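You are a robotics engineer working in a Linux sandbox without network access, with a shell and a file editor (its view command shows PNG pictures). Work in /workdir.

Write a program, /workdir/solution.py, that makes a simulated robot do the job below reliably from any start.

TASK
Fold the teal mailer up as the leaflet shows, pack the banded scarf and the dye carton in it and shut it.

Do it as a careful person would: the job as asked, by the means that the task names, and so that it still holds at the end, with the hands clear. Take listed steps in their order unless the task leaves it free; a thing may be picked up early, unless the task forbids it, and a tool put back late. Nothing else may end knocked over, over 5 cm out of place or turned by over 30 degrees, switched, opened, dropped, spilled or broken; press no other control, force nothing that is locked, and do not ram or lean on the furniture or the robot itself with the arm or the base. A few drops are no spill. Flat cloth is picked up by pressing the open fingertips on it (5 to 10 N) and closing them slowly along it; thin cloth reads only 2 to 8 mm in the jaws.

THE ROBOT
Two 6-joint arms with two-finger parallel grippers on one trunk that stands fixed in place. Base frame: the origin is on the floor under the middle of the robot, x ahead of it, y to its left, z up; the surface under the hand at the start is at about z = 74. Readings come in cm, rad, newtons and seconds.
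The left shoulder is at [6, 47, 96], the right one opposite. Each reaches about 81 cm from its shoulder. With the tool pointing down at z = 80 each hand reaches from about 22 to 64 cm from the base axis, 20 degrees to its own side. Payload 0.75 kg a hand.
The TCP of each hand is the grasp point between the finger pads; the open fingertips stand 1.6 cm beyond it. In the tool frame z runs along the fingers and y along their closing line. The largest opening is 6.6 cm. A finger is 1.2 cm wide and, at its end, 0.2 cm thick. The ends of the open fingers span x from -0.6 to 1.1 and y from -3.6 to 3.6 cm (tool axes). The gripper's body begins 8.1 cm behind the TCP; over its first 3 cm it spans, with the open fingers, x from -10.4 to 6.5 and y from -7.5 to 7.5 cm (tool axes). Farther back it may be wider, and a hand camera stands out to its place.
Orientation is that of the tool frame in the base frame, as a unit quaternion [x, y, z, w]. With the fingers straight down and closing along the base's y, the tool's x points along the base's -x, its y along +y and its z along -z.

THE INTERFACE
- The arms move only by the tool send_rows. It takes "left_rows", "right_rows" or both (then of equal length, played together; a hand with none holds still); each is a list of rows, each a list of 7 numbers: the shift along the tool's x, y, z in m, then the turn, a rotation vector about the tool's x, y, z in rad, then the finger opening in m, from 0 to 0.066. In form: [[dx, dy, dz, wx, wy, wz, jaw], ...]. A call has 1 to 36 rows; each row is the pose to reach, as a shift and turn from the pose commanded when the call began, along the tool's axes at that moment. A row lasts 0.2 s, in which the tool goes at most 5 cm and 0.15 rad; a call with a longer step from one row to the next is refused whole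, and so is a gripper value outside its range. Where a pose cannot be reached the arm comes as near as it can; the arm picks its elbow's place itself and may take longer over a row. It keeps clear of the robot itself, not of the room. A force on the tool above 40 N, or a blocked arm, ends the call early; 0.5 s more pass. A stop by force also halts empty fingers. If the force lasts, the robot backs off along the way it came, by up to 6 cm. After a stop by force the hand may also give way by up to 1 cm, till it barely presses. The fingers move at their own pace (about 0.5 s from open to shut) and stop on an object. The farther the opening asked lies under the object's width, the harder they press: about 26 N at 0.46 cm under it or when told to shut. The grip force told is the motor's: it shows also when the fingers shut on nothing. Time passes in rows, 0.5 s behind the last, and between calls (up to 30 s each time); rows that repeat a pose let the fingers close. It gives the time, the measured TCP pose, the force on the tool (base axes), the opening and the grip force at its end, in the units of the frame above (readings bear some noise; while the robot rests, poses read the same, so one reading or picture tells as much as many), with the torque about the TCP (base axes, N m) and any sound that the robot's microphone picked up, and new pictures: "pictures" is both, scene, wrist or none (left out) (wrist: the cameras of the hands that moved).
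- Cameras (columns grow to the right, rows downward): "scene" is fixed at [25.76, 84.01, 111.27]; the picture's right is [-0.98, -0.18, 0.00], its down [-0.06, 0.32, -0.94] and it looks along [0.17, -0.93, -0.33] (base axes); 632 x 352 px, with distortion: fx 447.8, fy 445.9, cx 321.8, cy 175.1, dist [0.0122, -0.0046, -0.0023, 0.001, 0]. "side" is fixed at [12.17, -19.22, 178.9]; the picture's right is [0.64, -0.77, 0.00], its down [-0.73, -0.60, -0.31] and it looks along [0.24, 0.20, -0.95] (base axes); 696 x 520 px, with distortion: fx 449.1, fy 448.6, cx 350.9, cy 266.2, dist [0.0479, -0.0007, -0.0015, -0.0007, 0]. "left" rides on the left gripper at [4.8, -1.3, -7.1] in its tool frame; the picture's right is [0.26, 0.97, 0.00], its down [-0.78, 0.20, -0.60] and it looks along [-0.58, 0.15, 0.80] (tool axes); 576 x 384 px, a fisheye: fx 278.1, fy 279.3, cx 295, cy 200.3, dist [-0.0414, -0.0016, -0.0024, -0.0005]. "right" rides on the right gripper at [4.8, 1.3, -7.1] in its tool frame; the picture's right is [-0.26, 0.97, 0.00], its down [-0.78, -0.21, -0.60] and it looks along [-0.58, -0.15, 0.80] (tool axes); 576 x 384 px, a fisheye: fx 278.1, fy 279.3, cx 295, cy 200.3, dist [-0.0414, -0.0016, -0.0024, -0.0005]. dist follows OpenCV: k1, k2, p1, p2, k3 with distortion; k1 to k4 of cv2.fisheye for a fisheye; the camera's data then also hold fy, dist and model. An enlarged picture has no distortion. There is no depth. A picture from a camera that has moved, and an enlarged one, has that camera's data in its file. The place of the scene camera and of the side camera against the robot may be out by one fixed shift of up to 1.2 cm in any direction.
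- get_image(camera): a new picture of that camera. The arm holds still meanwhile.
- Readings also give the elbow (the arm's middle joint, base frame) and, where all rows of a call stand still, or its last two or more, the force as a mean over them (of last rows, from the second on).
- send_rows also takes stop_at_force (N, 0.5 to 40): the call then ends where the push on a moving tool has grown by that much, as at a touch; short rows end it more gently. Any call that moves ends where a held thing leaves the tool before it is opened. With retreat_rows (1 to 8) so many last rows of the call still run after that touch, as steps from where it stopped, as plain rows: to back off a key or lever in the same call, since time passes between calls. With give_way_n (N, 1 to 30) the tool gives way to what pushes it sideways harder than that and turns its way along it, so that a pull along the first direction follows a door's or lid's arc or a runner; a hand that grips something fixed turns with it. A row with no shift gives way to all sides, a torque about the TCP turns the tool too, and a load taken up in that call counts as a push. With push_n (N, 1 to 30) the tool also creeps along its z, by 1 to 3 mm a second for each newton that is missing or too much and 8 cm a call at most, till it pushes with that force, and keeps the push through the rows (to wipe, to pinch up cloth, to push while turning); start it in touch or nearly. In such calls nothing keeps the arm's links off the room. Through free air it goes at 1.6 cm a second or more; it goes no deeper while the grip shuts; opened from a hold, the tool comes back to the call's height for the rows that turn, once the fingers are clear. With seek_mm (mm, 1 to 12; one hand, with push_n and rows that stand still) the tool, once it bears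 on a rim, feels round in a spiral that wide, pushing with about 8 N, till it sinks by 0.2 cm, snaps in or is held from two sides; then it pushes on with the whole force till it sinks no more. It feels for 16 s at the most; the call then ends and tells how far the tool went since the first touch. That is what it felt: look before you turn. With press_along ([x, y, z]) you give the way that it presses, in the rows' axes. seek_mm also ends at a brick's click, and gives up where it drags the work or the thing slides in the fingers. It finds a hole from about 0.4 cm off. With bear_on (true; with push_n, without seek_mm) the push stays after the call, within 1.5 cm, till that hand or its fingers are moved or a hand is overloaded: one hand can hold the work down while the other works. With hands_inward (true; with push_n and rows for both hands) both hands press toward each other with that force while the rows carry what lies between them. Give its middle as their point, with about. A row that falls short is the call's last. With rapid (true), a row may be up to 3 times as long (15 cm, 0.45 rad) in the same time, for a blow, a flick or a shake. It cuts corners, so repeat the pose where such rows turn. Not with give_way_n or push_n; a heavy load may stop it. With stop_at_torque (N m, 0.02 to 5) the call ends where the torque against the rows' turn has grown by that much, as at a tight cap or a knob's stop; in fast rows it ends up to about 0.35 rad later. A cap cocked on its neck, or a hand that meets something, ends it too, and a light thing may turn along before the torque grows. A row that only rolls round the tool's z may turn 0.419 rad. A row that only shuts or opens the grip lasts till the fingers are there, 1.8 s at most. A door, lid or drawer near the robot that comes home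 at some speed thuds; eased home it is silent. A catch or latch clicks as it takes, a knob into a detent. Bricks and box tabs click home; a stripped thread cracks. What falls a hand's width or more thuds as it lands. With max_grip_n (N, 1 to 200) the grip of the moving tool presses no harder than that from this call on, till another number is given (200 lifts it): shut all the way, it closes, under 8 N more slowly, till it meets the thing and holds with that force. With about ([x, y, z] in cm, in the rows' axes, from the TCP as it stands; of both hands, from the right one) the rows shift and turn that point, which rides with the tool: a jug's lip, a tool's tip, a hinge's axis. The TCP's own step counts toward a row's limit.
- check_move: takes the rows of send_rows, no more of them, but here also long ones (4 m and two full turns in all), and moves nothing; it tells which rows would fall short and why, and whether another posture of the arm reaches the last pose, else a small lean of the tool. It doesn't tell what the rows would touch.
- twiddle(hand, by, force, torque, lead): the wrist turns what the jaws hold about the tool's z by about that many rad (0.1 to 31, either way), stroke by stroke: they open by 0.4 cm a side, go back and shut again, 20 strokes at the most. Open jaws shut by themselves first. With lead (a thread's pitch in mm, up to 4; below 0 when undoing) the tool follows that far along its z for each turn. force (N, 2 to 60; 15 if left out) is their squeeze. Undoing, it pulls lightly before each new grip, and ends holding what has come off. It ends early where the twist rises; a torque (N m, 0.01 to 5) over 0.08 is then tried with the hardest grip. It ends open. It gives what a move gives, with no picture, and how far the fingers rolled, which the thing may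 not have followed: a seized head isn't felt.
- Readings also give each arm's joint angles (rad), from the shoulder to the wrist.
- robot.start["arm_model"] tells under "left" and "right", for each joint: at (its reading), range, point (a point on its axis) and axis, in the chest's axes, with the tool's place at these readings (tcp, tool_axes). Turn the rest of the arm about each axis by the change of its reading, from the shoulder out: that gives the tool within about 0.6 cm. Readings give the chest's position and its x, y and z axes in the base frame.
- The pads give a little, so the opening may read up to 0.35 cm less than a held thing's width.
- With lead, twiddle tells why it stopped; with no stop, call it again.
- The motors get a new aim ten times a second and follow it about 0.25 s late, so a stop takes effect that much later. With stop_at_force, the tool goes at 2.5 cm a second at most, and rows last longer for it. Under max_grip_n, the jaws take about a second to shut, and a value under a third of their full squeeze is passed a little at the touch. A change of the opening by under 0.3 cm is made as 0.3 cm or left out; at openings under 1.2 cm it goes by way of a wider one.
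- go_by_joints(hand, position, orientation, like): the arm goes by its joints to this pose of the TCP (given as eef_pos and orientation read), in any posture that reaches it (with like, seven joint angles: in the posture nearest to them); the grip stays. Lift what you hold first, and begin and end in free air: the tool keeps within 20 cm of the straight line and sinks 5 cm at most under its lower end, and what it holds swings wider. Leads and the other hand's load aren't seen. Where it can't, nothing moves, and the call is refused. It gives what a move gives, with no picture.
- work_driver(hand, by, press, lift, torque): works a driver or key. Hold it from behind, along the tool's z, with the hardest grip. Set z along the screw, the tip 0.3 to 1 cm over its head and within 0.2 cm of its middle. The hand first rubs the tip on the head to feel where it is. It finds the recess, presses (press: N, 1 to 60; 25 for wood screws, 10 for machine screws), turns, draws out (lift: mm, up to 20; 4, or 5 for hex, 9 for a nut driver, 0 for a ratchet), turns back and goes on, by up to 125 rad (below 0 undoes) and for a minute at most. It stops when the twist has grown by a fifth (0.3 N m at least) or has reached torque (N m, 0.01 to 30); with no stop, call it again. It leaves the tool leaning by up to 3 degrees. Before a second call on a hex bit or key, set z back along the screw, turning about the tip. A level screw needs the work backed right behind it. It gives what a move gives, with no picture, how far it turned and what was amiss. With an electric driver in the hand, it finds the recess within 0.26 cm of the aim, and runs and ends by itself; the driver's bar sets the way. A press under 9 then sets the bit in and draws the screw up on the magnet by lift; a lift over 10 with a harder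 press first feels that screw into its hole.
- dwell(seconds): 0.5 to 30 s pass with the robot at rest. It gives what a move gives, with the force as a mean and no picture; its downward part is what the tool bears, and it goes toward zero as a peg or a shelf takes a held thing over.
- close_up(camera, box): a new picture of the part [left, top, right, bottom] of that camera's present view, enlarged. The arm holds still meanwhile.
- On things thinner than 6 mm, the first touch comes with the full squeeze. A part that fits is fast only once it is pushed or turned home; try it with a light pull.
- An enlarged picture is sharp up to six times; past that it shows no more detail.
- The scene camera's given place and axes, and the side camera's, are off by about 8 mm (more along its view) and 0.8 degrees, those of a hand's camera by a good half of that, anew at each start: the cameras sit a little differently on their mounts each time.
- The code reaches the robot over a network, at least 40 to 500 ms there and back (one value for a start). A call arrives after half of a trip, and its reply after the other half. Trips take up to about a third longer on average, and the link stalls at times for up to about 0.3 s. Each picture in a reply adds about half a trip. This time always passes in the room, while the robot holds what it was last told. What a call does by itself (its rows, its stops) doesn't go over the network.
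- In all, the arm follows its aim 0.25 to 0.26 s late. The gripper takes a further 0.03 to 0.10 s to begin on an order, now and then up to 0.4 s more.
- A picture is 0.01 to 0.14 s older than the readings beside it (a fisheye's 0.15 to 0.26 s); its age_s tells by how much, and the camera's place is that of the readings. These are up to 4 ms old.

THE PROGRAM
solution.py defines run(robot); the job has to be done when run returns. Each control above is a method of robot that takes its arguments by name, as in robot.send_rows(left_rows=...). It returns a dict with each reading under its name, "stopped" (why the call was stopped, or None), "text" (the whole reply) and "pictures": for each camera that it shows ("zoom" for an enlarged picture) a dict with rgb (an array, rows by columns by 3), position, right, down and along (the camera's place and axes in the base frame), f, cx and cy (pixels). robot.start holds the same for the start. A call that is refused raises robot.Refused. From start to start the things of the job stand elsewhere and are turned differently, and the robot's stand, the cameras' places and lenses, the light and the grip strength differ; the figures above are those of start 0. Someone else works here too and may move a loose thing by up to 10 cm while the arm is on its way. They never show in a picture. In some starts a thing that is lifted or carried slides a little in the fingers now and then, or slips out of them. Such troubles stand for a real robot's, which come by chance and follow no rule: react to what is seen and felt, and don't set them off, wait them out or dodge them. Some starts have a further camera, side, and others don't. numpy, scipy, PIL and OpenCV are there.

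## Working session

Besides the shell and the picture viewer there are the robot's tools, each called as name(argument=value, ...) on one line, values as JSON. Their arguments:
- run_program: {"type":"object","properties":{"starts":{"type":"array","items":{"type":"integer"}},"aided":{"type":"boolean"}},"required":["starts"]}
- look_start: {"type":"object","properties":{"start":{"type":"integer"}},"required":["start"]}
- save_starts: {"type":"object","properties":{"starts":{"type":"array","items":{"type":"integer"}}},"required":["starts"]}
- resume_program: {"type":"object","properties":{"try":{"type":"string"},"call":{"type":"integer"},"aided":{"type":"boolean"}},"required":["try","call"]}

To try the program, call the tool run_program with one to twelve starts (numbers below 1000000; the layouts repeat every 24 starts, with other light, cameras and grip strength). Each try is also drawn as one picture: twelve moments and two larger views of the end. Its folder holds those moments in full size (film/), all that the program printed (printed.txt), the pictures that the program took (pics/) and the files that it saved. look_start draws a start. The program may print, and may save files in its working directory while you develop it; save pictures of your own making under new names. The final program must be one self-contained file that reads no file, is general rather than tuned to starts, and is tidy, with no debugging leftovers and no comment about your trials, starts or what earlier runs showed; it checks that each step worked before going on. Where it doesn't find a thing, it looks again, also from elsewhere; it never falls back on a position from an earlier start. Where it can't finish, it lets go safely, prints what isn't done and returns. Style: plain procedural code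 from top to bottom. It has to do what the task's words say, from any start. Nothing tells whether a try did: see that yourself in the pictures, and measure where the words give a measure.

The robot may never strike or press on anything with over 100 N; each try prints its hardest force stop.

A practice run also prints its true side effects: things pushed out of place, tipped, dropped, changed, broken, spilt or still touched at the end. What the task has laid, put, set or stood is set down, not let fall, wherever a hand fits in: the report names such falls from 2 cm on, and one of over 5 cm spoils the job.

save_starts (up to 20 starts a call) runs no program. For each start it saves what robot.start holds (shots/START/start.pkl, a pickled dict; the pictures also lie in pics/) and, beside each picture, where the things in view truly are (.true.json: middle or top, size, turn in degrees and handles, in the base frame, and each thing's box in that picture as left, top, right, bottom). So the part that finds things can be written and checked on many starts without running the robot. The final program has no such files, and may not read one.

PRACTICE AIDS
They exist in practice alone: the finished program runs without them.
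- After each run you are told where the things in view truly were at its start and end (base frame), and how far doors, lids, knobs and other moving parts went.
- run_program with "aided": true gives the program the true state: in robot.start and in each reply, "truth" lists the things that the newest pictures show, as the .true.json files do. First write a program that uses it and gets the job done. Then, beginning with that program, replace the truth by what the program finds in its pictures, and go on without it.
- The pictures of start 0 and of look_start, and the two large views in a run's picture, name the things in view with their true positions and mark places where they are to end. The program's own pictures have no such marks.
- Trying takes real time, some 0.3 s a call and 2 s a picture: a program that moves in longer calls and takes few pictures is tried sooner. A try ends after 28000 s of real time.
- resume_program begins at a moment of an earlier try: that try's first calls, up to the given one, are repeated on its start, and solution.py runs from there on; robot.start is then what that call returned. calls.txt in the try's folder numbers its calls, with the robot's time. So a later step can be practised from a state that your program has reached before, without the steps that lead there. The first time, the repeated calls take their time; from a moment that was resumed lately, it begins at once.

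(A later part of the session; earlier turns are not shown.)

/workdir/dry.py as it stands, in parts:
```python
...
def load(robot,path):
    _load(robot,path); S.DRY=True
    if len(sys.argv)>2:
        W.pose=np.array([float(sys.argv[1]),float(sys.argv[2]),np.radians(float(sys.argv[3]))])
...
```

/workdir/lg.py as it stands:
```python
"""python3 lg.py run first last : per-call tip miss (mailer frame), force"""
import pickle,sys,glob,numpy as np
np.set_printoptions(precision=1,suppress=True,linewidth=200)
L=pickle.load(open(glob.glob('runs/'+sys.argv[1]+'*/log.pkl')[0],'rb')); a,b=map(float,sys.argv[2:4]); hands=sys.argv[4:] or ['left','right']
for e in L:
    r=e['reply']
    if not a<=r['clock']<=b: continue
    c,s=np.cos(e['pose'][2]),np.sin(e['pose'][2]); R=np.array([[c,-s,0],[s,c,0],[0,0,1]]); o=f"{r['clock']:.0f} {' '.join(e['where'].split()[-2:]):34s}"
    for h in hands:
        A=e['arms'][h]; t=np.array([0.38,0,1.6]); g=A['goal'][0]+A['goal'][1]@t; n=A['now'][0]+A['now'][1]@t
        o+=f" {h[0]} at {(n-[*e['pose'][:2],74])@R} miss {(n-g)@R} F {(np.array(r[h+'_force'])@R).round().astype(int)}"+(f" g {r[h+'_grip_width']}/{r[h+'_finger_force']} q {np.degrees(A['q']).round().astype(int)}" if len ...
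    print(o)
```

```bash
cd /workdir; python3 lg.py 072_start16 937 985 | cut -c1-210; python3 lg.py 072_start20 824 868 | cut -c1-210
```

```text
937 find_thing:1345 pictures:513       l at [-18.1  -0.9  18.1] miss [-0.  -0.2  0.1] F [ 4  4 -2] r at [20.1  6.7  5.4] miss [-0.1 -0.2 -0.3] F [-2  3  3]
939 pack:1199 take_thing:1179          l at [-18.1  -0.9  18.1] miss [-0.  -0.2  0.1] F [ 4  5 -1] r at [20.1  6.8  3.1] miss [-0.1 -0.1 -0.2] F [-2  2  3]
941 pack:1199 take_thing:1180          l at [-18.1  -0.9  18.1] miss [-0.  -0.2  0.1] F [ 3  5 -1] r at [20.1  6.8  1.4] miss [-0.2 -0.1 -0.1] F [-1  3  4]
944 pack:1199 take_thing:1181          l at [-18.1  -0.9  18.2] miss [ 0.  -0.1  0.2] F [ 3  4 -1] r at [20.2  6.8  1.2] miss [-0.  -0.2 -0.3] F [ 3 -2  5]
945 pack:1199 take_thing:1184          l at [-18.1  -0.9  18.2] miss [ 0.  -0.1  0.2] F [ 3  4 -2] r at [20.2  6.7  4.2] miss [-0.  -0.2 -0.3] F [ 1 -1 -7]
952 hold:668 fly:296                   l at [-9.  -1.5  9.1] miss [0.1 0.1 0.1] F [1 2 4] r at [20.   6.8  4.6] miss [-0.2 -0.1  0.1] F [-2  3 -5]
953 hold_side_wall:678 hold:669        l at [-9.  -1.6  7.5] miss [ 0.1 -0.  -0. ] F [-3 -6  6] r at [20.   6.9  4.6] miss [-0.2 -0.1  0.1] F [-3  4 -5]
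955 hold_side_wall:678 hold:670        l at [-8.9 -1.5  7. ] miss [ 0.2  0.1 -0. ] F [-3 -3 15] r at [20.   6.9  4.7] miss [-0.2 -0.   0.2] F [-4  4 -6]
961 pack:1201 put_thing:1191           l at [-9.2 -1.8  6. ] miss [-0.1 -0.2 -1. ] F [0 1 3] r at [18.9 -3.   4.3] miss [-0.1 -0.  -0.1] F [-9  9 -5]
964 pack:1201 put_thing:1192           l at [-9.4 -1.6  6. ] miss [-0.3 -0.  -1. ] F [-3  1  4] r at [ 1.3 -2.8  8.4] miss [ 0.3  0.2 -0. ] F [ 19 -11   2]
968 pack:1201 put_thing:1193           l at [-9.3 -1.7  5.9] miss [-0.2 -0.1 -1.1] F [-1  0  5] r at [ 1.  -0.1  2.7] miss [ 0.  0. -0.] F [-4  2  4]
971 pack:1201 put_thing:1194           l at [-9.4 -1.8  5.9] miss [-0.3 -0.2 -1.1] F [-1  0  4] r at [ 1.1 -0.1  2.5] miss [ 0.1  0.  -0.2] F [-4  2  0]
973 pack:1201 put_thing:1195           l at [-9.3 -1.9  5.8] miss [-0.2 -0.3 -1.2] F [-2 -1  2] r at [ 1.  -3.1  8.9] miss [ 0.  -0.1 -0.2] F [-22  15  -1]
975 pack:1202 fly:296                  l at [-9.3 -1.9  5.8] miss [-0.2 -0.3 -1.2] F [-1  0  3] r at [15.9 -3.9 16. ] miss [-0.1  0.1  0. ] F [-10   9  -1]
976 pack:1203 let_go:682               l at [-8.9 -1.6  8. ] miss [0.2 0.  0. ] F [ 4  8 -9] r at [16. -4. 16.] miss [ 0. -0. -0.] F [-10   9  -2]
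978 pack:1203 let_go:683               l at [-9.  -1.7 16. ] miss [ 0.1 -0.1  0. ] F [-2 -1 -6] r at [16. -4. 16.] miss [ 0. -0. -0.] F [-10   8  -1]
984 look:647 fly:296                   l at [-18.   -1.   18.1] miss [ 0.  -0.   0.1] F [ 6  8 -2] r at [18.  -1.  18.3] miss [-0.   0.   0.3] F [ 3 -3 -2]
985 look:648 pictures:513              l at [-18.   -1.   18.1] miss [-0.  -0.   0.1] F [ 6  9 -1] r at [18.  -1.  18.3] miss [-0.   0.   0.3] F [ 3 -3 -1]
825 pack:1199 take_thing:1179          l at [-18.2  -1.   18. ] miss [-0.3 -0.2 -0. ] F [ 3  5 -2] r at [40.6  0.8  3.4] miss [-0.   0.1 -0. ] F [0 3 4]
827 pack:1199 take_thing:1180          l at [-18.2  -1.   18. ] miss [-0.3 -0.2 -0. ] F [ 3  4 -2] r at [40.6  0.6  1.6] miss [-0.  -0.1 -0. ] F [-1  3  4]
830 pack:1199 take_thing:1181          l at [-18.2  -1.   18. ] miss [-0.3 -0.2  0. ] F [ 3  4 -2] r at [40.6  0.5  1.3] miss [ 0.1 -0.2 -0.3] F [0 2 5]
831 pack:1199 take_thing:1184          l at [-18.2  -1.   18. ] miss [-0.3 -0.2  0. ] F [ 3  3 -3] r at [40.7  0.5  4.5] miss [ 0.1 -0.3 -0.1] F [ 0 -2 -7]
838 hold:668 fly:296                   l at [-9.  -1.8  8.9] miss [ 0.1 -0.2 -0.1] F [1 1 4] r at [40.6  0.7  4.7] miss [ 0.  -0.1  0.1] F [-1  1 -6]
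839 hold_side_wall:678 hold:669        l at [-8.9 -1.8  7.5] miss [ 0.2 -0.2 -0. ] F [-3 -7  6] r at [40.6  0.7  4.7] miss [-0.  -0.   0.1] F [-1  1 -6]
841 hold_side_wall:678 hold:670        l at [-9.  -1.6  7. ] miss [ 0.1  0.  -0. ] F [-3 -5 14] r at [40.6  0.7  4.7] miss [-0.  -0.   0.1] F [ 0  2 -6]
844 pack:1201 put_thing:1191           l at [-9.  -1.5  7. ] miss [ 0.1  0.1 -0. ] F [-3 -2 14] r at [19.  -3.1  4.2] miss [ 0.  -0.1 -0.3] F [ 8 -8  1]
848 pack:1201 put_thing:1192           l at [-9.  -1.4  7. ] miss [0.1 0.2 0. ] F [-3 -1 14] r at [ 1.1 -3.2  8.4] miss [ 0.1 -0.2 -0.1] F [ 19 -11  -2]
852 pack:1201 put_thing:1193           l at [-9.  -1.5  7. ] miss [ 0.1  0.1 -0. ] F [-2 -1 14] r at [ 0.9 -0.4  1.2] miss [-0.1 -0.3  0.3] F [ 9 -8  7]
854 pack:1201 put_thing:1194           l at [-9.  -1.5  7. ] miss [ 0.1  0.1 -0. ] F [-2 -2 13] r at [ 0.9 -0.4  1.2] miss [-0.1 -0.3  0.3] F [ 0 -1  8]
857 pack:1201 put_thing:1195           l at [-9.2 -1.7  6.2] miss [-0.1 -0.1 -0.8] F [0 1 3] r at [ 1.3 -2.9  8.7] miss [ 0.3  0.1 -0.5] F [-20  13  -1]
858 pack:1202 fly:296                  l at [-9.2 -1.7  6.1] miss [-0.1 -0.1 -0.9] F [0 0 4] r at [15.8 -4.  15.9] miss [-0.2  0.  -0.1] F [-11   9   1]
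860 pack:1203 let_go:682               l at [-9.1 -1.4  7.8] miss [-0.   0.2 -0.2] F [ 3  6 -8] r at [15.9 -4.  15.9] miss [-0.1 -0.  -0.1] F [-10   9  -1]
861 pack:1203 let_go:683               l at [-9.2 -1.7 16.1] miss [-0.1 -0.1  0.1] F [-1  0 -8] r at [15.9 -4.  15.9] miss [-0.1 -0.  -0.1] F [-9  8  0]
867 look:647 fly:296                   l at [-18.  -1.  18.] miss [-0.  0. -0.] F [ 3  5 -4] r at [17.7 -1.1 18.1] miss [-0.3 -0.1  0.1] F [ 5 -6 -1]
868 look:648 pictures:513              l at [-18.  -1.  18.] miss [-0.  0. -0.] F [ 4  5 -5] r at [17.8 -1.  18.1] miss [-0.2 -0.   0.1] F [ 3 -3 -1]
```

View /workdir/runs/072_start7/film.png

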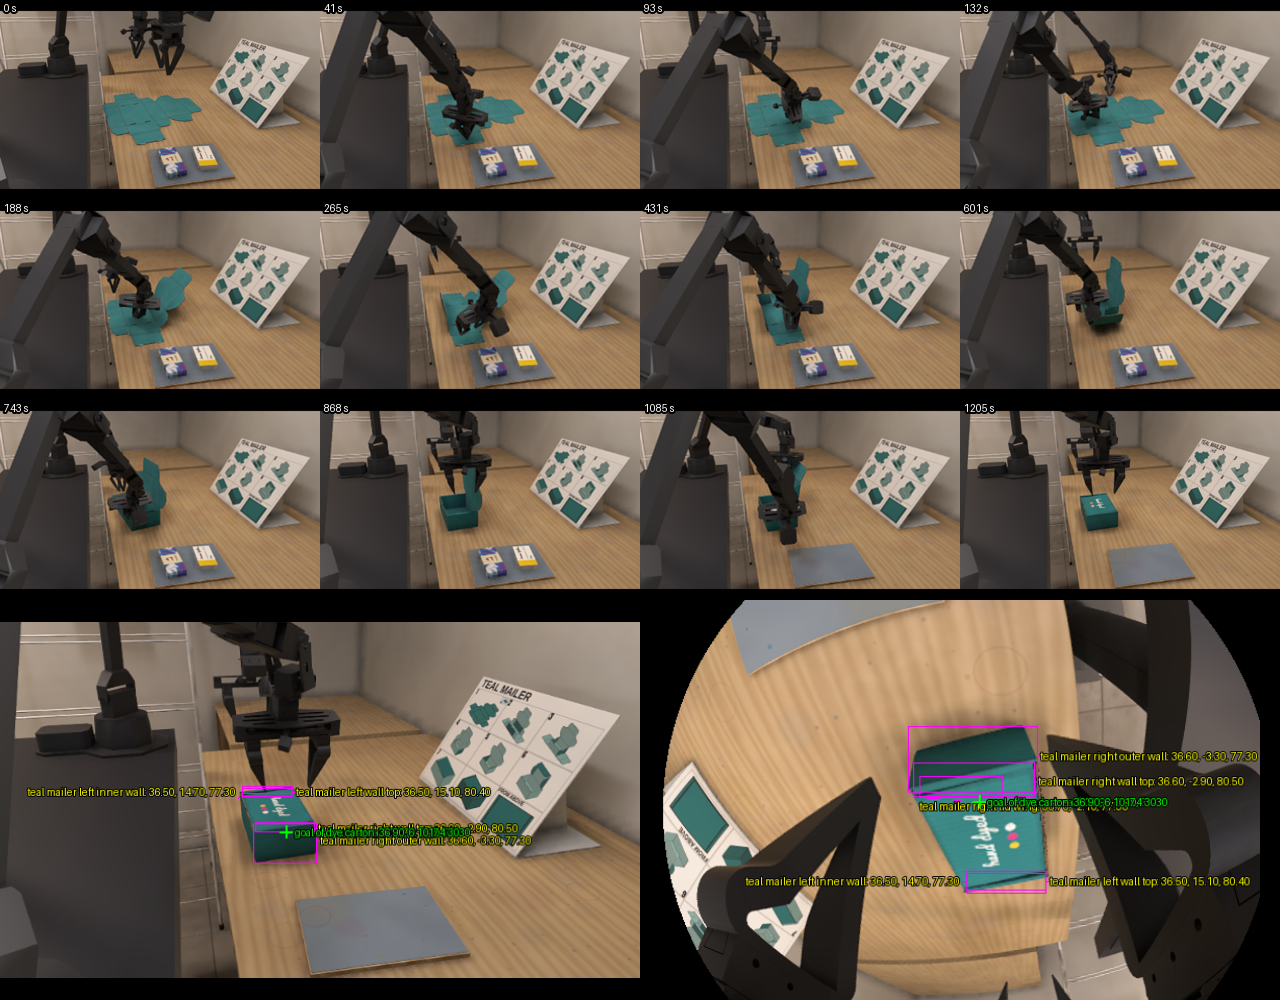

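```bash
cd /workdir; for a in "0 700 738 right" "3 656 683 right" "20 639 672 right" "16 636 670 right"; do set -- $a; echo start $1; python3 lg.py 072_start$1 $2 $3 $4 | cut -c1-150 | sed 's/latch_side:[0-9]* //'; done; grep -h "cal " runs/072_start*/printed.txt | cut -c1-150; grep -n "latch_side\|lift_side" runs/072_start15/printed.txt | tail -5; sed -n '/^def roll_side/,/^def press_side/p' runs/072_start0/solution.py | head -1; grep -n "^def roll_side" runs/072_start0/solution.py
```

```text
start 0
703 roll_side:896 fly:296              r at [22.1 -0.8 10.4] miss [0.1 0.2 0.2] F [-8  9 -2] g 5.46/0.1 q [  41   16  112   17   36 -149]
705 roll_side:897       r at [22.  -0.8  3.1] miss [-0.   0.2 -0. ] F [-2  3  4] g 5.46/0.0 q [  41   26  114   23   25 -156]
710 roll_side:898       r at [12.  -1.   6.9] miss [0.1 0.  0. ] F [12 -7  0] g 5.44/0.1 q [  51   31   95   11   37 -135]
715 roll_side:900       r at [ 9.6 -0.9  5.9] miss [-0.2  0.1 -0.1] F [ 7 -4 16] g 3.12/3.2 q [  53   35   90   10   37 -132]
718 roll_side:902       r at [ 8.3 -0.7  5.9] miss [-0.   0.2  0.7] F [ 22 -13  15] g 1.86/8.7 q [  54   36   87    9   38 -131]
721 squeeze_side:912    r at [ 7.5 -0.7  3. ] miss [-0.1  0.1  0.5] F [13 -8  5] g 3.82/1.1 q [  56   43   79    3   43 -129]
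725 squeeze_side:913    r at [ 8.6 -0.9  2.7] miss [-0.5 -0.1  0.2] F [-15   9  -4] g 1.62/20.3 q [  58   47   70   -5   58 -122]
727 squeeze_side:915    r at [ 8.6 -0.8  2.7] miss [-0.4  0.   1.3] F [ 20 -14  28] g 1.56/18.9 q [  58   47   70   -5   58 -122]
728 squeeze_side:916    r at [ 8.7 -1.   1.3] miss [-0.3 -0.2 -0.3] F [-7  3 -6] g 2.59/1.4 q [  58   49   70   -5   57 -123]
730 squeeze_side:917    r at [ 9.1 -0.8  8.1] miss [ 0.1  0.  -0.4] F [ 1  0 -6] g 2.56/0.1 q [  58   42   68   -5   66 -123]
732 press_side:922      r at [ 8.7 -0.9  7.1] miss [-0.1 -0.1 -0.2] F [-2  1  4] g 0.0/20.5 q [  57   41   74   -2   58 -125]
736 press_side:923      r at [ 8.8 -0.8  6.7] miss [-0.  -0.   0.1] F [-1  1 25] g 0.0/20.6 q [  57   41   75   -2   56 -125]
738 press_side:924 let_go:682          r at [ 8.6 -0.6  7.6] miss [-0.2  0.2  0. ] F [ 3 -2 -5] g 0.0/20.8 q [  57   41   73   -2   59 -125]
start 3
656 look:648 pictures:513              r at [18. -1. 18.] miss [0. 0. 0.] F [10 -7 -2] g 6.43/0.0 q [ 49  20  87   7  69 -46]
660 roll_side:896 fly:296              r at [22.6 -0.6  9. ] miss [-0.3  0.4  0.4] F [-2  3  4] g 5.52/0.1 q [  42   16  116   19   33 -148]
662 roll_side:897       r at [23.1 -0.7  1.8] miss [0.1 0.3 0.1] F [-3  2  5] g 5.52/0.1 q [  42   26  118   27   21 -158]
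666 roll_side:898       r at [11.9 -1.1  6.8] miss [ 0.  -0.1 -0.1] F [12 -6  2] g 5.5/0.1 q [  53   30   96   11   37 -131]
671 roll_side:900       r at [ 9.7 -0.9  6.1] miss [-0.1  0.   0.1] F [ 5 -2 20] g 3.04/1.9 q [  54   34   91   10   38 -129]
674 roll_side:902       r at [ 8.4 -0.8  5.7] miss [0.  0.1 0.5] F [ 18 -11  14] g 1.85/7.0 q [  55   36   88   10   39 -128]
677 squeeze_side:912    r at [ 7.6 -0.7  2.9] miss [-0.   0.   0.3] F [11 -6  4] g 3.78/1.0 q [  57   43   80    3   45 -126]
680 squeeze_side:913    r at [ 8.9 -0.7  2.5] miss [-0.2  0.1  0. ] F [-6  3 -7] g 0.82/28.7 q [  59   47   71   -5   59 -120]
682 squeeze_side:915    r at [ 8.9 -0.7  2.6] miss [-0.1  0.1  1.2] F [-1  0  2] g 0.82/29.2 q [  59   47   71   -5   59 -120]
start 20
642 roll_side:896 fly:296              r at [22.1 -1.3  9.9] miss [-0.1 -0.3 -0.1] F [-8  8 -3] g 5.46/0.1 q [  41   16  113   16   35 -151]
644 roll_side:897       r at [22.1 -1.   3.2] miss [0.  0.  0.2] F [-3  3  4] g 5.46/0.1 q [  41   25  115   22   25 -158]
648 roll_side:898       r at [12.  -1.   6.8] miss [ 0.2 -0.  -0.1] F [10 -8  2] g 5.43/0.0 q [  52   30   96   10   36 -136]
653 roll_side:900       r at [ 9.7 -1.1  5.6] miss [-0.1 -0.2 -0.5] F [-2  1 14] g 3.17/4.6 q [  54   34   92    9   36 -133]
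655 roll_side:902       r at [ 8.5 -1.   5.2] miss [ 0.1 -0.2  0. ] F [ 14 -10  11] g 1.79/5.4 q [  55   36   89    8   37 -132]
657 squeeze_side:912    r at [ 7.6 -0.7  2.7] miss [-0.   0.1  0.1] F [ 9 -7  4] g 3.82/0.4 q [  57   42   82    0   41 -129]
661 squeeze_side:913    r at [ 9.  -0.7  2.5] miss [-0.1  0.1 -0. ] F [-6  3 -6] g 0.85/17.2 q [  59   46   74   -9   55 -122]
663 squeeze_side:915    r at [ 8.9 -0.7  1.1] miss [-0.1  0.1 -0.3] F [-2  1 10] g 0.94/5.9 q [  59   47   74   -9   54 -122]
665 squeeze_side:916    r at [ 9.1 -0.7  1.6] miss [ 0.1  0.1 -0. ] F [-10   5  -5] g 2.54/0.0 q [  59   47   74   -9   54 -122]
666 squeeze_side:917    r at [ 9.3 -0.9  8.1] miss [ 0.3 -0.1 -0.4] F [ 2 -1 -6] g 2.54/0.0 q [  59   40   72   -8   63 -123]
668 press_side:922      r at [ 8.9 -0.8  7.2] miss [ 0.1  0.  -0.1] F [-2  1  4] g 0.0/21.2 q [  58   39   77   -5   55 -125]
671 press_side:923      r at [ 8.8 -0.6  6.6] miss [-0.   0.2  0. ] F [-6  5 30] g 0.0/21.0 q [  58   39   78   -5   54 -125]
start 16
636 look:648 pictures:513              r at [17.9 -1.  18.1] miss [-0.1 -0.   0.1] F [ 10 -10  -2] g 6.42/0.0 q [ 52  26  76   5  70 -41]
640 roll_side:896 fly:296              r at [22. -1. 10.] miss [-0.2  0.   0.1] F [-9  8 -2] g 5.53/0.1 q [  47   21  105   14   37 -138]
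641 roll_side:897       r at [22.2 -1.   2.9] miss [-0.  0.  0.] F [-2  2  5] g 5.53/0.0 q [  47   29  108   19   26 -145]
646 roll_side:898       r at [12.  -0.8  6.9] miss [0.1 0.2 0.1] F [12 -7  2] g 5.53/0.1 q [  56   36   85    8   41 -126]
650 roll_side:900       r at [ 9.7 -0.8  5.8] miss [-0.1  0.1 -0.2] F [ 5 -1 15] g 3.17/3.1 q [  57   40   79    8   42 -123]
653 roll_side:902       r at [ 8.4 -0.7  5.2] miss [ 0.1  0.1 -0.1] F [ 7 -3 11] g 1.81/5.8 q [  58   43   76    7   43 -123]
656 squeeze_side:912    r at [ 7.6 -0.6  2.8] miss [-0.   0.2  0.2] F [12 -6  3] g 3.86/0.7 q [  60   50   67    1   50 -122]
660 squeeze_side:913    r at [ 9.  -0.6  2.6] miss [-0.1  0.2  0.1] F [-19  11  -4] g 0.87/9.3 q [  61   55   55   -6   66 -118]
661 squeeze_side:915    r at [ 8.9 -0.5  1.5] miss [-0.1  0.3  0.1] F [ 9 -7 14] g 0.93/10.5 q [  61   56   55   -6   65 -118]
663 squeeze_side:916    r at [ 9.1 -0.6  1.3] miss [ 0.1  0.2 -0.3] F [-7  3 -7] g 2.51/0.1 q [  61   56   55   -6   65 -117]
664 squeeze_side:917    r at [ 9.1 -0.7  8.2] miss [ 0.1  0.1 -0.3] F [ 1 -1 -6] g 2.51/0.0 q [  61   50   53   -5   74 -118]
666 press_side:922      r at [ 8.9 -0.8  6.9] miss [ 0.1 -0.  -0.4] F [ 1 -1  2] g 0.0/21.6 q [  60   48   61   -3   64 -120]
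669 press_side:923      r at [ 8.8 -0.8  6.7] miss [-0.   0.   0.1] F [ 9 -4 22] g 0.0/21.7 q [  60   48   61   -3   63 -120]
[26] cal 8 0.05 (26.2,10.3,-97) err (-0.6,0.1,1) [-1.  -0.2  0.2  1.3  3.  -3.2] [ 0.4  0.1 -0.1 -0.4  0.4  2.7]
[118] cal 14 0.036 (36.2,6.5,-91) err (-0.5,0.1,1) [-1.1  0.  -0.2  1.4  3.2 -3.4] [ 0.3  0.3 -0.4 -0.5  0.6  2.8]
[23] cal 8 0.043 (38.9,0.9,-42) err (0.2,0.0,0) [-2.3 -0.  -0.4  4.3  1.6 -0.6] [-1.6 -0.2 -0.1  4.4 -0.2 -1. ]
[125] cal 14 0.036 (36.5,6.2,-87) err (-0.0,0.3,1) [-2.3 -0.4  0.1  4.6  1.6 -0.8] [-1.4 -0.3  0.1  4.5 -0.3 -1.1]
[22] cal 8 0.043 (36.5,18.9,-80) err (0.3,-0.2,0) [-1.2 -0.2 -0.1  3.7 -0.7 -4.5] [-0.6  0.1 -0.2  0.2  0.7 -1. ]
[83] cal 14 0.041 (37.1,20.4,-87) err (0.4,-0.3,0) [-1.2  0.1 -0.3  3.8 -0.5 -4.6] [-0.7  0.2 -0.2  0.1  0.6 -0.9]
[21] cal 8 0.032 (34.4,1.8,-65) err (-0.1,0.3,-0) [ 1.1  0.4 -0.3 -4.2  0.4  1.1] [-1.1  0.1 -0.4  3.   1.4 -1.3]
[117] cal 14 0.03 (36.9,5.6,-87) err (-0.2,0.2,-0) [ 1.2  0.5 -0.5 -4.1  0.5  1.2] [-1.2  0.3 -0.6  2.9  1.7 -1.5]
[23] cal 8 0.037 (37.4,15.0,-122) err (0.5,-0.1,-0) [-0.6 -0.  -0.1  1.7 -1.2  0.4] [ 0.5  0.3 -0.6 -1.7 -0.7  2.9]
[102] cal 14 0.029 (37.0,6.5,-96) err (0.6,-0.2,-0) [-0.7  0.4 -0.6  1.5 -1.   0.2] [ 0.4  0.4 -0.7 -1.7 -0.7  2.9]
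[22] cal 8 0.048 (35.7,9.7,-85) err (-0.1,-0.1,1) [-1.1 -0.3  0.   2.9  1.3 -5.4] [ 1.   0.3 -0.4 -2.4 -0.8  1.1]
[82] cal 14 0.045 (36.3,8.7,-88) err (-0.1,-0.2,1) [-0.9 -0.1 -0.1  2.8  1.4 -5.4] [ 1.   0.2 -0.1 -2.5 -1.   1.5]
35:[682]   TEXT fold_sides/latch_side/roll_side stopped in row 9 (right hand): the held thing left the tool; the commanded pose is now the measured one
36:[690]   TEXT fold_sides/latch_side/squeeze_side heard: click, click
40:[762] fold_sides/lift_side (36.4,6.1,-80) 
42:[825] fold_sides/latch_side (36.4,6.2,-79) 
43:[844]   TEXT fold_sides/latch_side/roll_side stopped in row 9 (left hand): the held thing left the tool; the commanded pose is now the measured one
def roll_side(hand):
888:def roll_side(hand):
```

```bash
cd /workdir; for a in "15 830 866 left" "15 682 700 right" "7 800 824 left" "7 649 665 right" "20 776 797 left" "16 805 825 left"; do set -- $a; echo start $1 $4; python3 lg.py 072_start$1 $2 $3 $4 | cut -c1-150 | sed 's/latch_side:[0-9]* //; s/ q \[.*//' | grep -v ":91[67]\|:92[24]\|:89[678]"; done; grep -l "state" exp/*.py | tail -3; grep -h "guarded(robot,'" exp/*.py | tail -2;  grep -h "open(" exp/e4*.py | tail -3 | cut -c1-200
```

```text
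start 15 left
840 roll_side:900       l at [-9.6 -0.9  5.6] miss [ 0.2 -0.  -0.4] F [-3 -1 14] g 3.12/2.8
844 roll_side:902       l at [-8.6 -0.8  5.2] miss [-0.2  0.1 -0.1] F [3 2 2] g 1.79/3.5
845 roll_side:902       l at [-8.6 -0.7  5.1] miss [-0.2  0.1 -0.1] F [-11  -3  13] g 1.79/4.3
848 squeeze_side:912    l at [-7.6 -0.8  2.4] miss [ 0.   0.  -0.1] F [-9 -4  4] g 3.78/0.5
851 squeeze_side:913    l at [-9.  -0.7  2.5] miss [ 0.1  0.1 -0. ] F [11  3 -4] g 0.82/32.7
853 squeeze_side:915    l at [-8.9 -0.7  2.4] miss [0.1 0.1 1. ] F [-9 -7 38] g 0.82/33.0
861 press_side:923      l at [-8.9 -0.9  6.8] miss [-0.1 -0.1  0.2] F [-6 -5 32] g 0.0/24.2
865 fly:295 anchor:254                 l at [-8.7 -0.7 15.6] miss [ 0.1  0.1 -0. ] F [ 1  0 -6] g 0.0/24.4
start 15 right
683 roll_side:902       r at [ 8.5 -0.6  5.2] miss [0.2 0.3 0. ] F [13 -8 11] g 1.76/3.1
685 squeeze_side:912    r at [ 7.6 -0.8  2.5] miss [ 0.  -0.  -0.1] F [12 -8  3] g 3.74/0.3
689 squeeze_side:913    r at [ 9.  -0.8  2.6] miss [-0.1 -0.   0.1] F [-15   8  -4] g 0.86/10.9
690 squeeze_side:915    r at [ 8.9 -0.7  2.1] miss [-0.1  0.1  0.7] F [13 -9 22] g 0.94/14.0
699 press_side:923      r at [ 8.8 -1.   6.7] miss [-0.  -0.2  0.1] F [-6  2 34] g 0.0/25.6
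start 7 left
804 roll_side:900       l at [-9.7 -1.   5.5] miss [ 0.1 -0.1 -0.5] F [-1  2 13] g 3.04/2.5
806 roll_side:902       l at [-8.7 -0.9  5.1] miss [-0.3 -0.1 -0.1] F [-17  -6  16] g 1.83/7.0
809 squeeze_side:912    l at [-7.8 -0.8  2.5] miss [-0.2  0.  -0.1] F [-11  -4   6] g 3.6/2.2
812 squeeze_side:913    l at [-9.1 -0.7  2.4] miss [-0.   0.1 -0.1] F [11  4 -5] g 0.84/16.4
814 squeeze_side:915    l at [-9.1 -0.6  1.8] miss [-0.1  0.2  0.4] F [-9 -3 23] g 0.9/18.0
822 press_side:923      l at [-8.9 -0.8  6.5] miss [-0.1  0.  -0.1] F [ 2  0 26] g 0.0/23.7
start 7 right
650 roll_side:902       r at [ 8.4 -0.9  5.3] miss [0.1 0.  0.1] F [17 -9 13] g 1.71/7.2
652 squeeze_side:912    r at [ 7.7 -0.9  2.3] miss [ 0.  -0.1 -0.2] F [12 -8  4] g 3.78/0.9
656 squeeze_side:913    r at [ 8.8 -0.9  2.4] miss [-0.3 -0.1 -0.1] F [-20  11  -6] g 0.87/13.1
657 squeeze_side:915    r at [ 8.9 -0.8  1.6] miss [-0.1 -0.   0.2] F [10 -7 19] g 0.93/14.9
start 20 left
776 roll_side:900       l at [-9.6 -0.9  5.8] miss [ 0.2  0.  -0.2] F [-4 -3 14] g 3.06/2.0
779 roll_side:902       l at [-8.5 -0.9  5.5] miss [-0.1  0.   0.2] F [-13  -8  17] g 1.81/7.3
782 squeeze_side:912    l at [-7.6 -0.8  2.6] miss [0.1 0.  0. ] F [-8 -6  4] g 3.69/2.8
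786 squeeze_side:913    l at [-9.  -0.7  2.6] miss [0.1 0.1 0.1] F [13  6 -5] g 0.85/19.4
788 squeeze_side:915    l at [-9.  -0.9  0.9] miss [-0.  -0.1 -0.5] F [ 2 -1 10] g 0.91/5.9
796 press_side:923      l at [-8.8 -0.6  6.7] miss [-0.   0.2  0.1] F [ 0  1 25] g 0.0/18.6
start 16 left
805 roll_side:900       l at [-9.6 -0.9  5.6] miss [ 0.2 -0.  -0.5] F [-2 -1 12] g 3.06/2.1
808 roll_side:902       l at [-8.5 -0.9  5.3] miss [-0.2  0.   0. ] F [-14  -5  14] g 1.77/4.8
810 squeeze_side:912    l at [-7.7 -0.7  2.6] miss [-0.  0.  0.] F [-10  -4   5] g 3.67/2.5
814 squeeze_side:913    l at [-9.  -0.8  2.6] miss [0.1 0.  0.1] F [ 6  3 -4] g 0.87/11.4
816 squeeze_side:915    l at [-9.  -0.7  1.5] miss [-0.   0.1  0.1] F [-7 -3 16] g 0.93/12.8
824 press_side:923      l at [-8.8 -0.9  6.6] miss [ 0.  -0.1 -0. ] F [ 1 -1 25] g 0.0/19.2
exp/e7.py
exp/e8.py
exp/e9.py
def run(robot): guarded(robot,'/workdir/runs/062_start7/lwing.state',creep)
def run(robot): guarded(robot,'/workdir/runs/060_start7/press.state',rwing,lwing,tuck,close,done)
  finally: pickle.dump((robot.start,LOG),open('log.pkl','wb'))
```

```bash
cd /workdir; cat > ld.py <<'EOF'
import pickle,glob,cv2,numpy as np
def looks(pat,kind='track'):
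    out=[]
    for f in sorted(glob.glob(f'runs/{pat}/looks.pkl')):
        for i,L in enumerate(pickle.load(open(f,'rb'))):
            if L['kind']==kind: L['run']=f.split('/')[1]; L['i']=i; out.append(L)
    return out
def cams(L): return [dict(c,rgb=cv2.imdecode(c['rgb'],1)) for c in L['cams']]
EOF
python3 - <<'EOF'
import ld,cv2,numpy as np
Ls=ld.looks('072_start20'); print(len(Ls), len(ld.looks('07*')))
ims=[]
for t in (187,352,568,626,814,1166):
    L=min(Ls,key=lambda L:abs(L['clock']-t)); ims.append(np.hstack([c['rgb'][:,60:520,::-1] for c in ld.cams(L)]))
cv2.imwrite('pics/t.png',np.vstack([np.hstack(ims[i:i+2]) for i in (0,2,4)]))
EOF
```

```text
43 294
```

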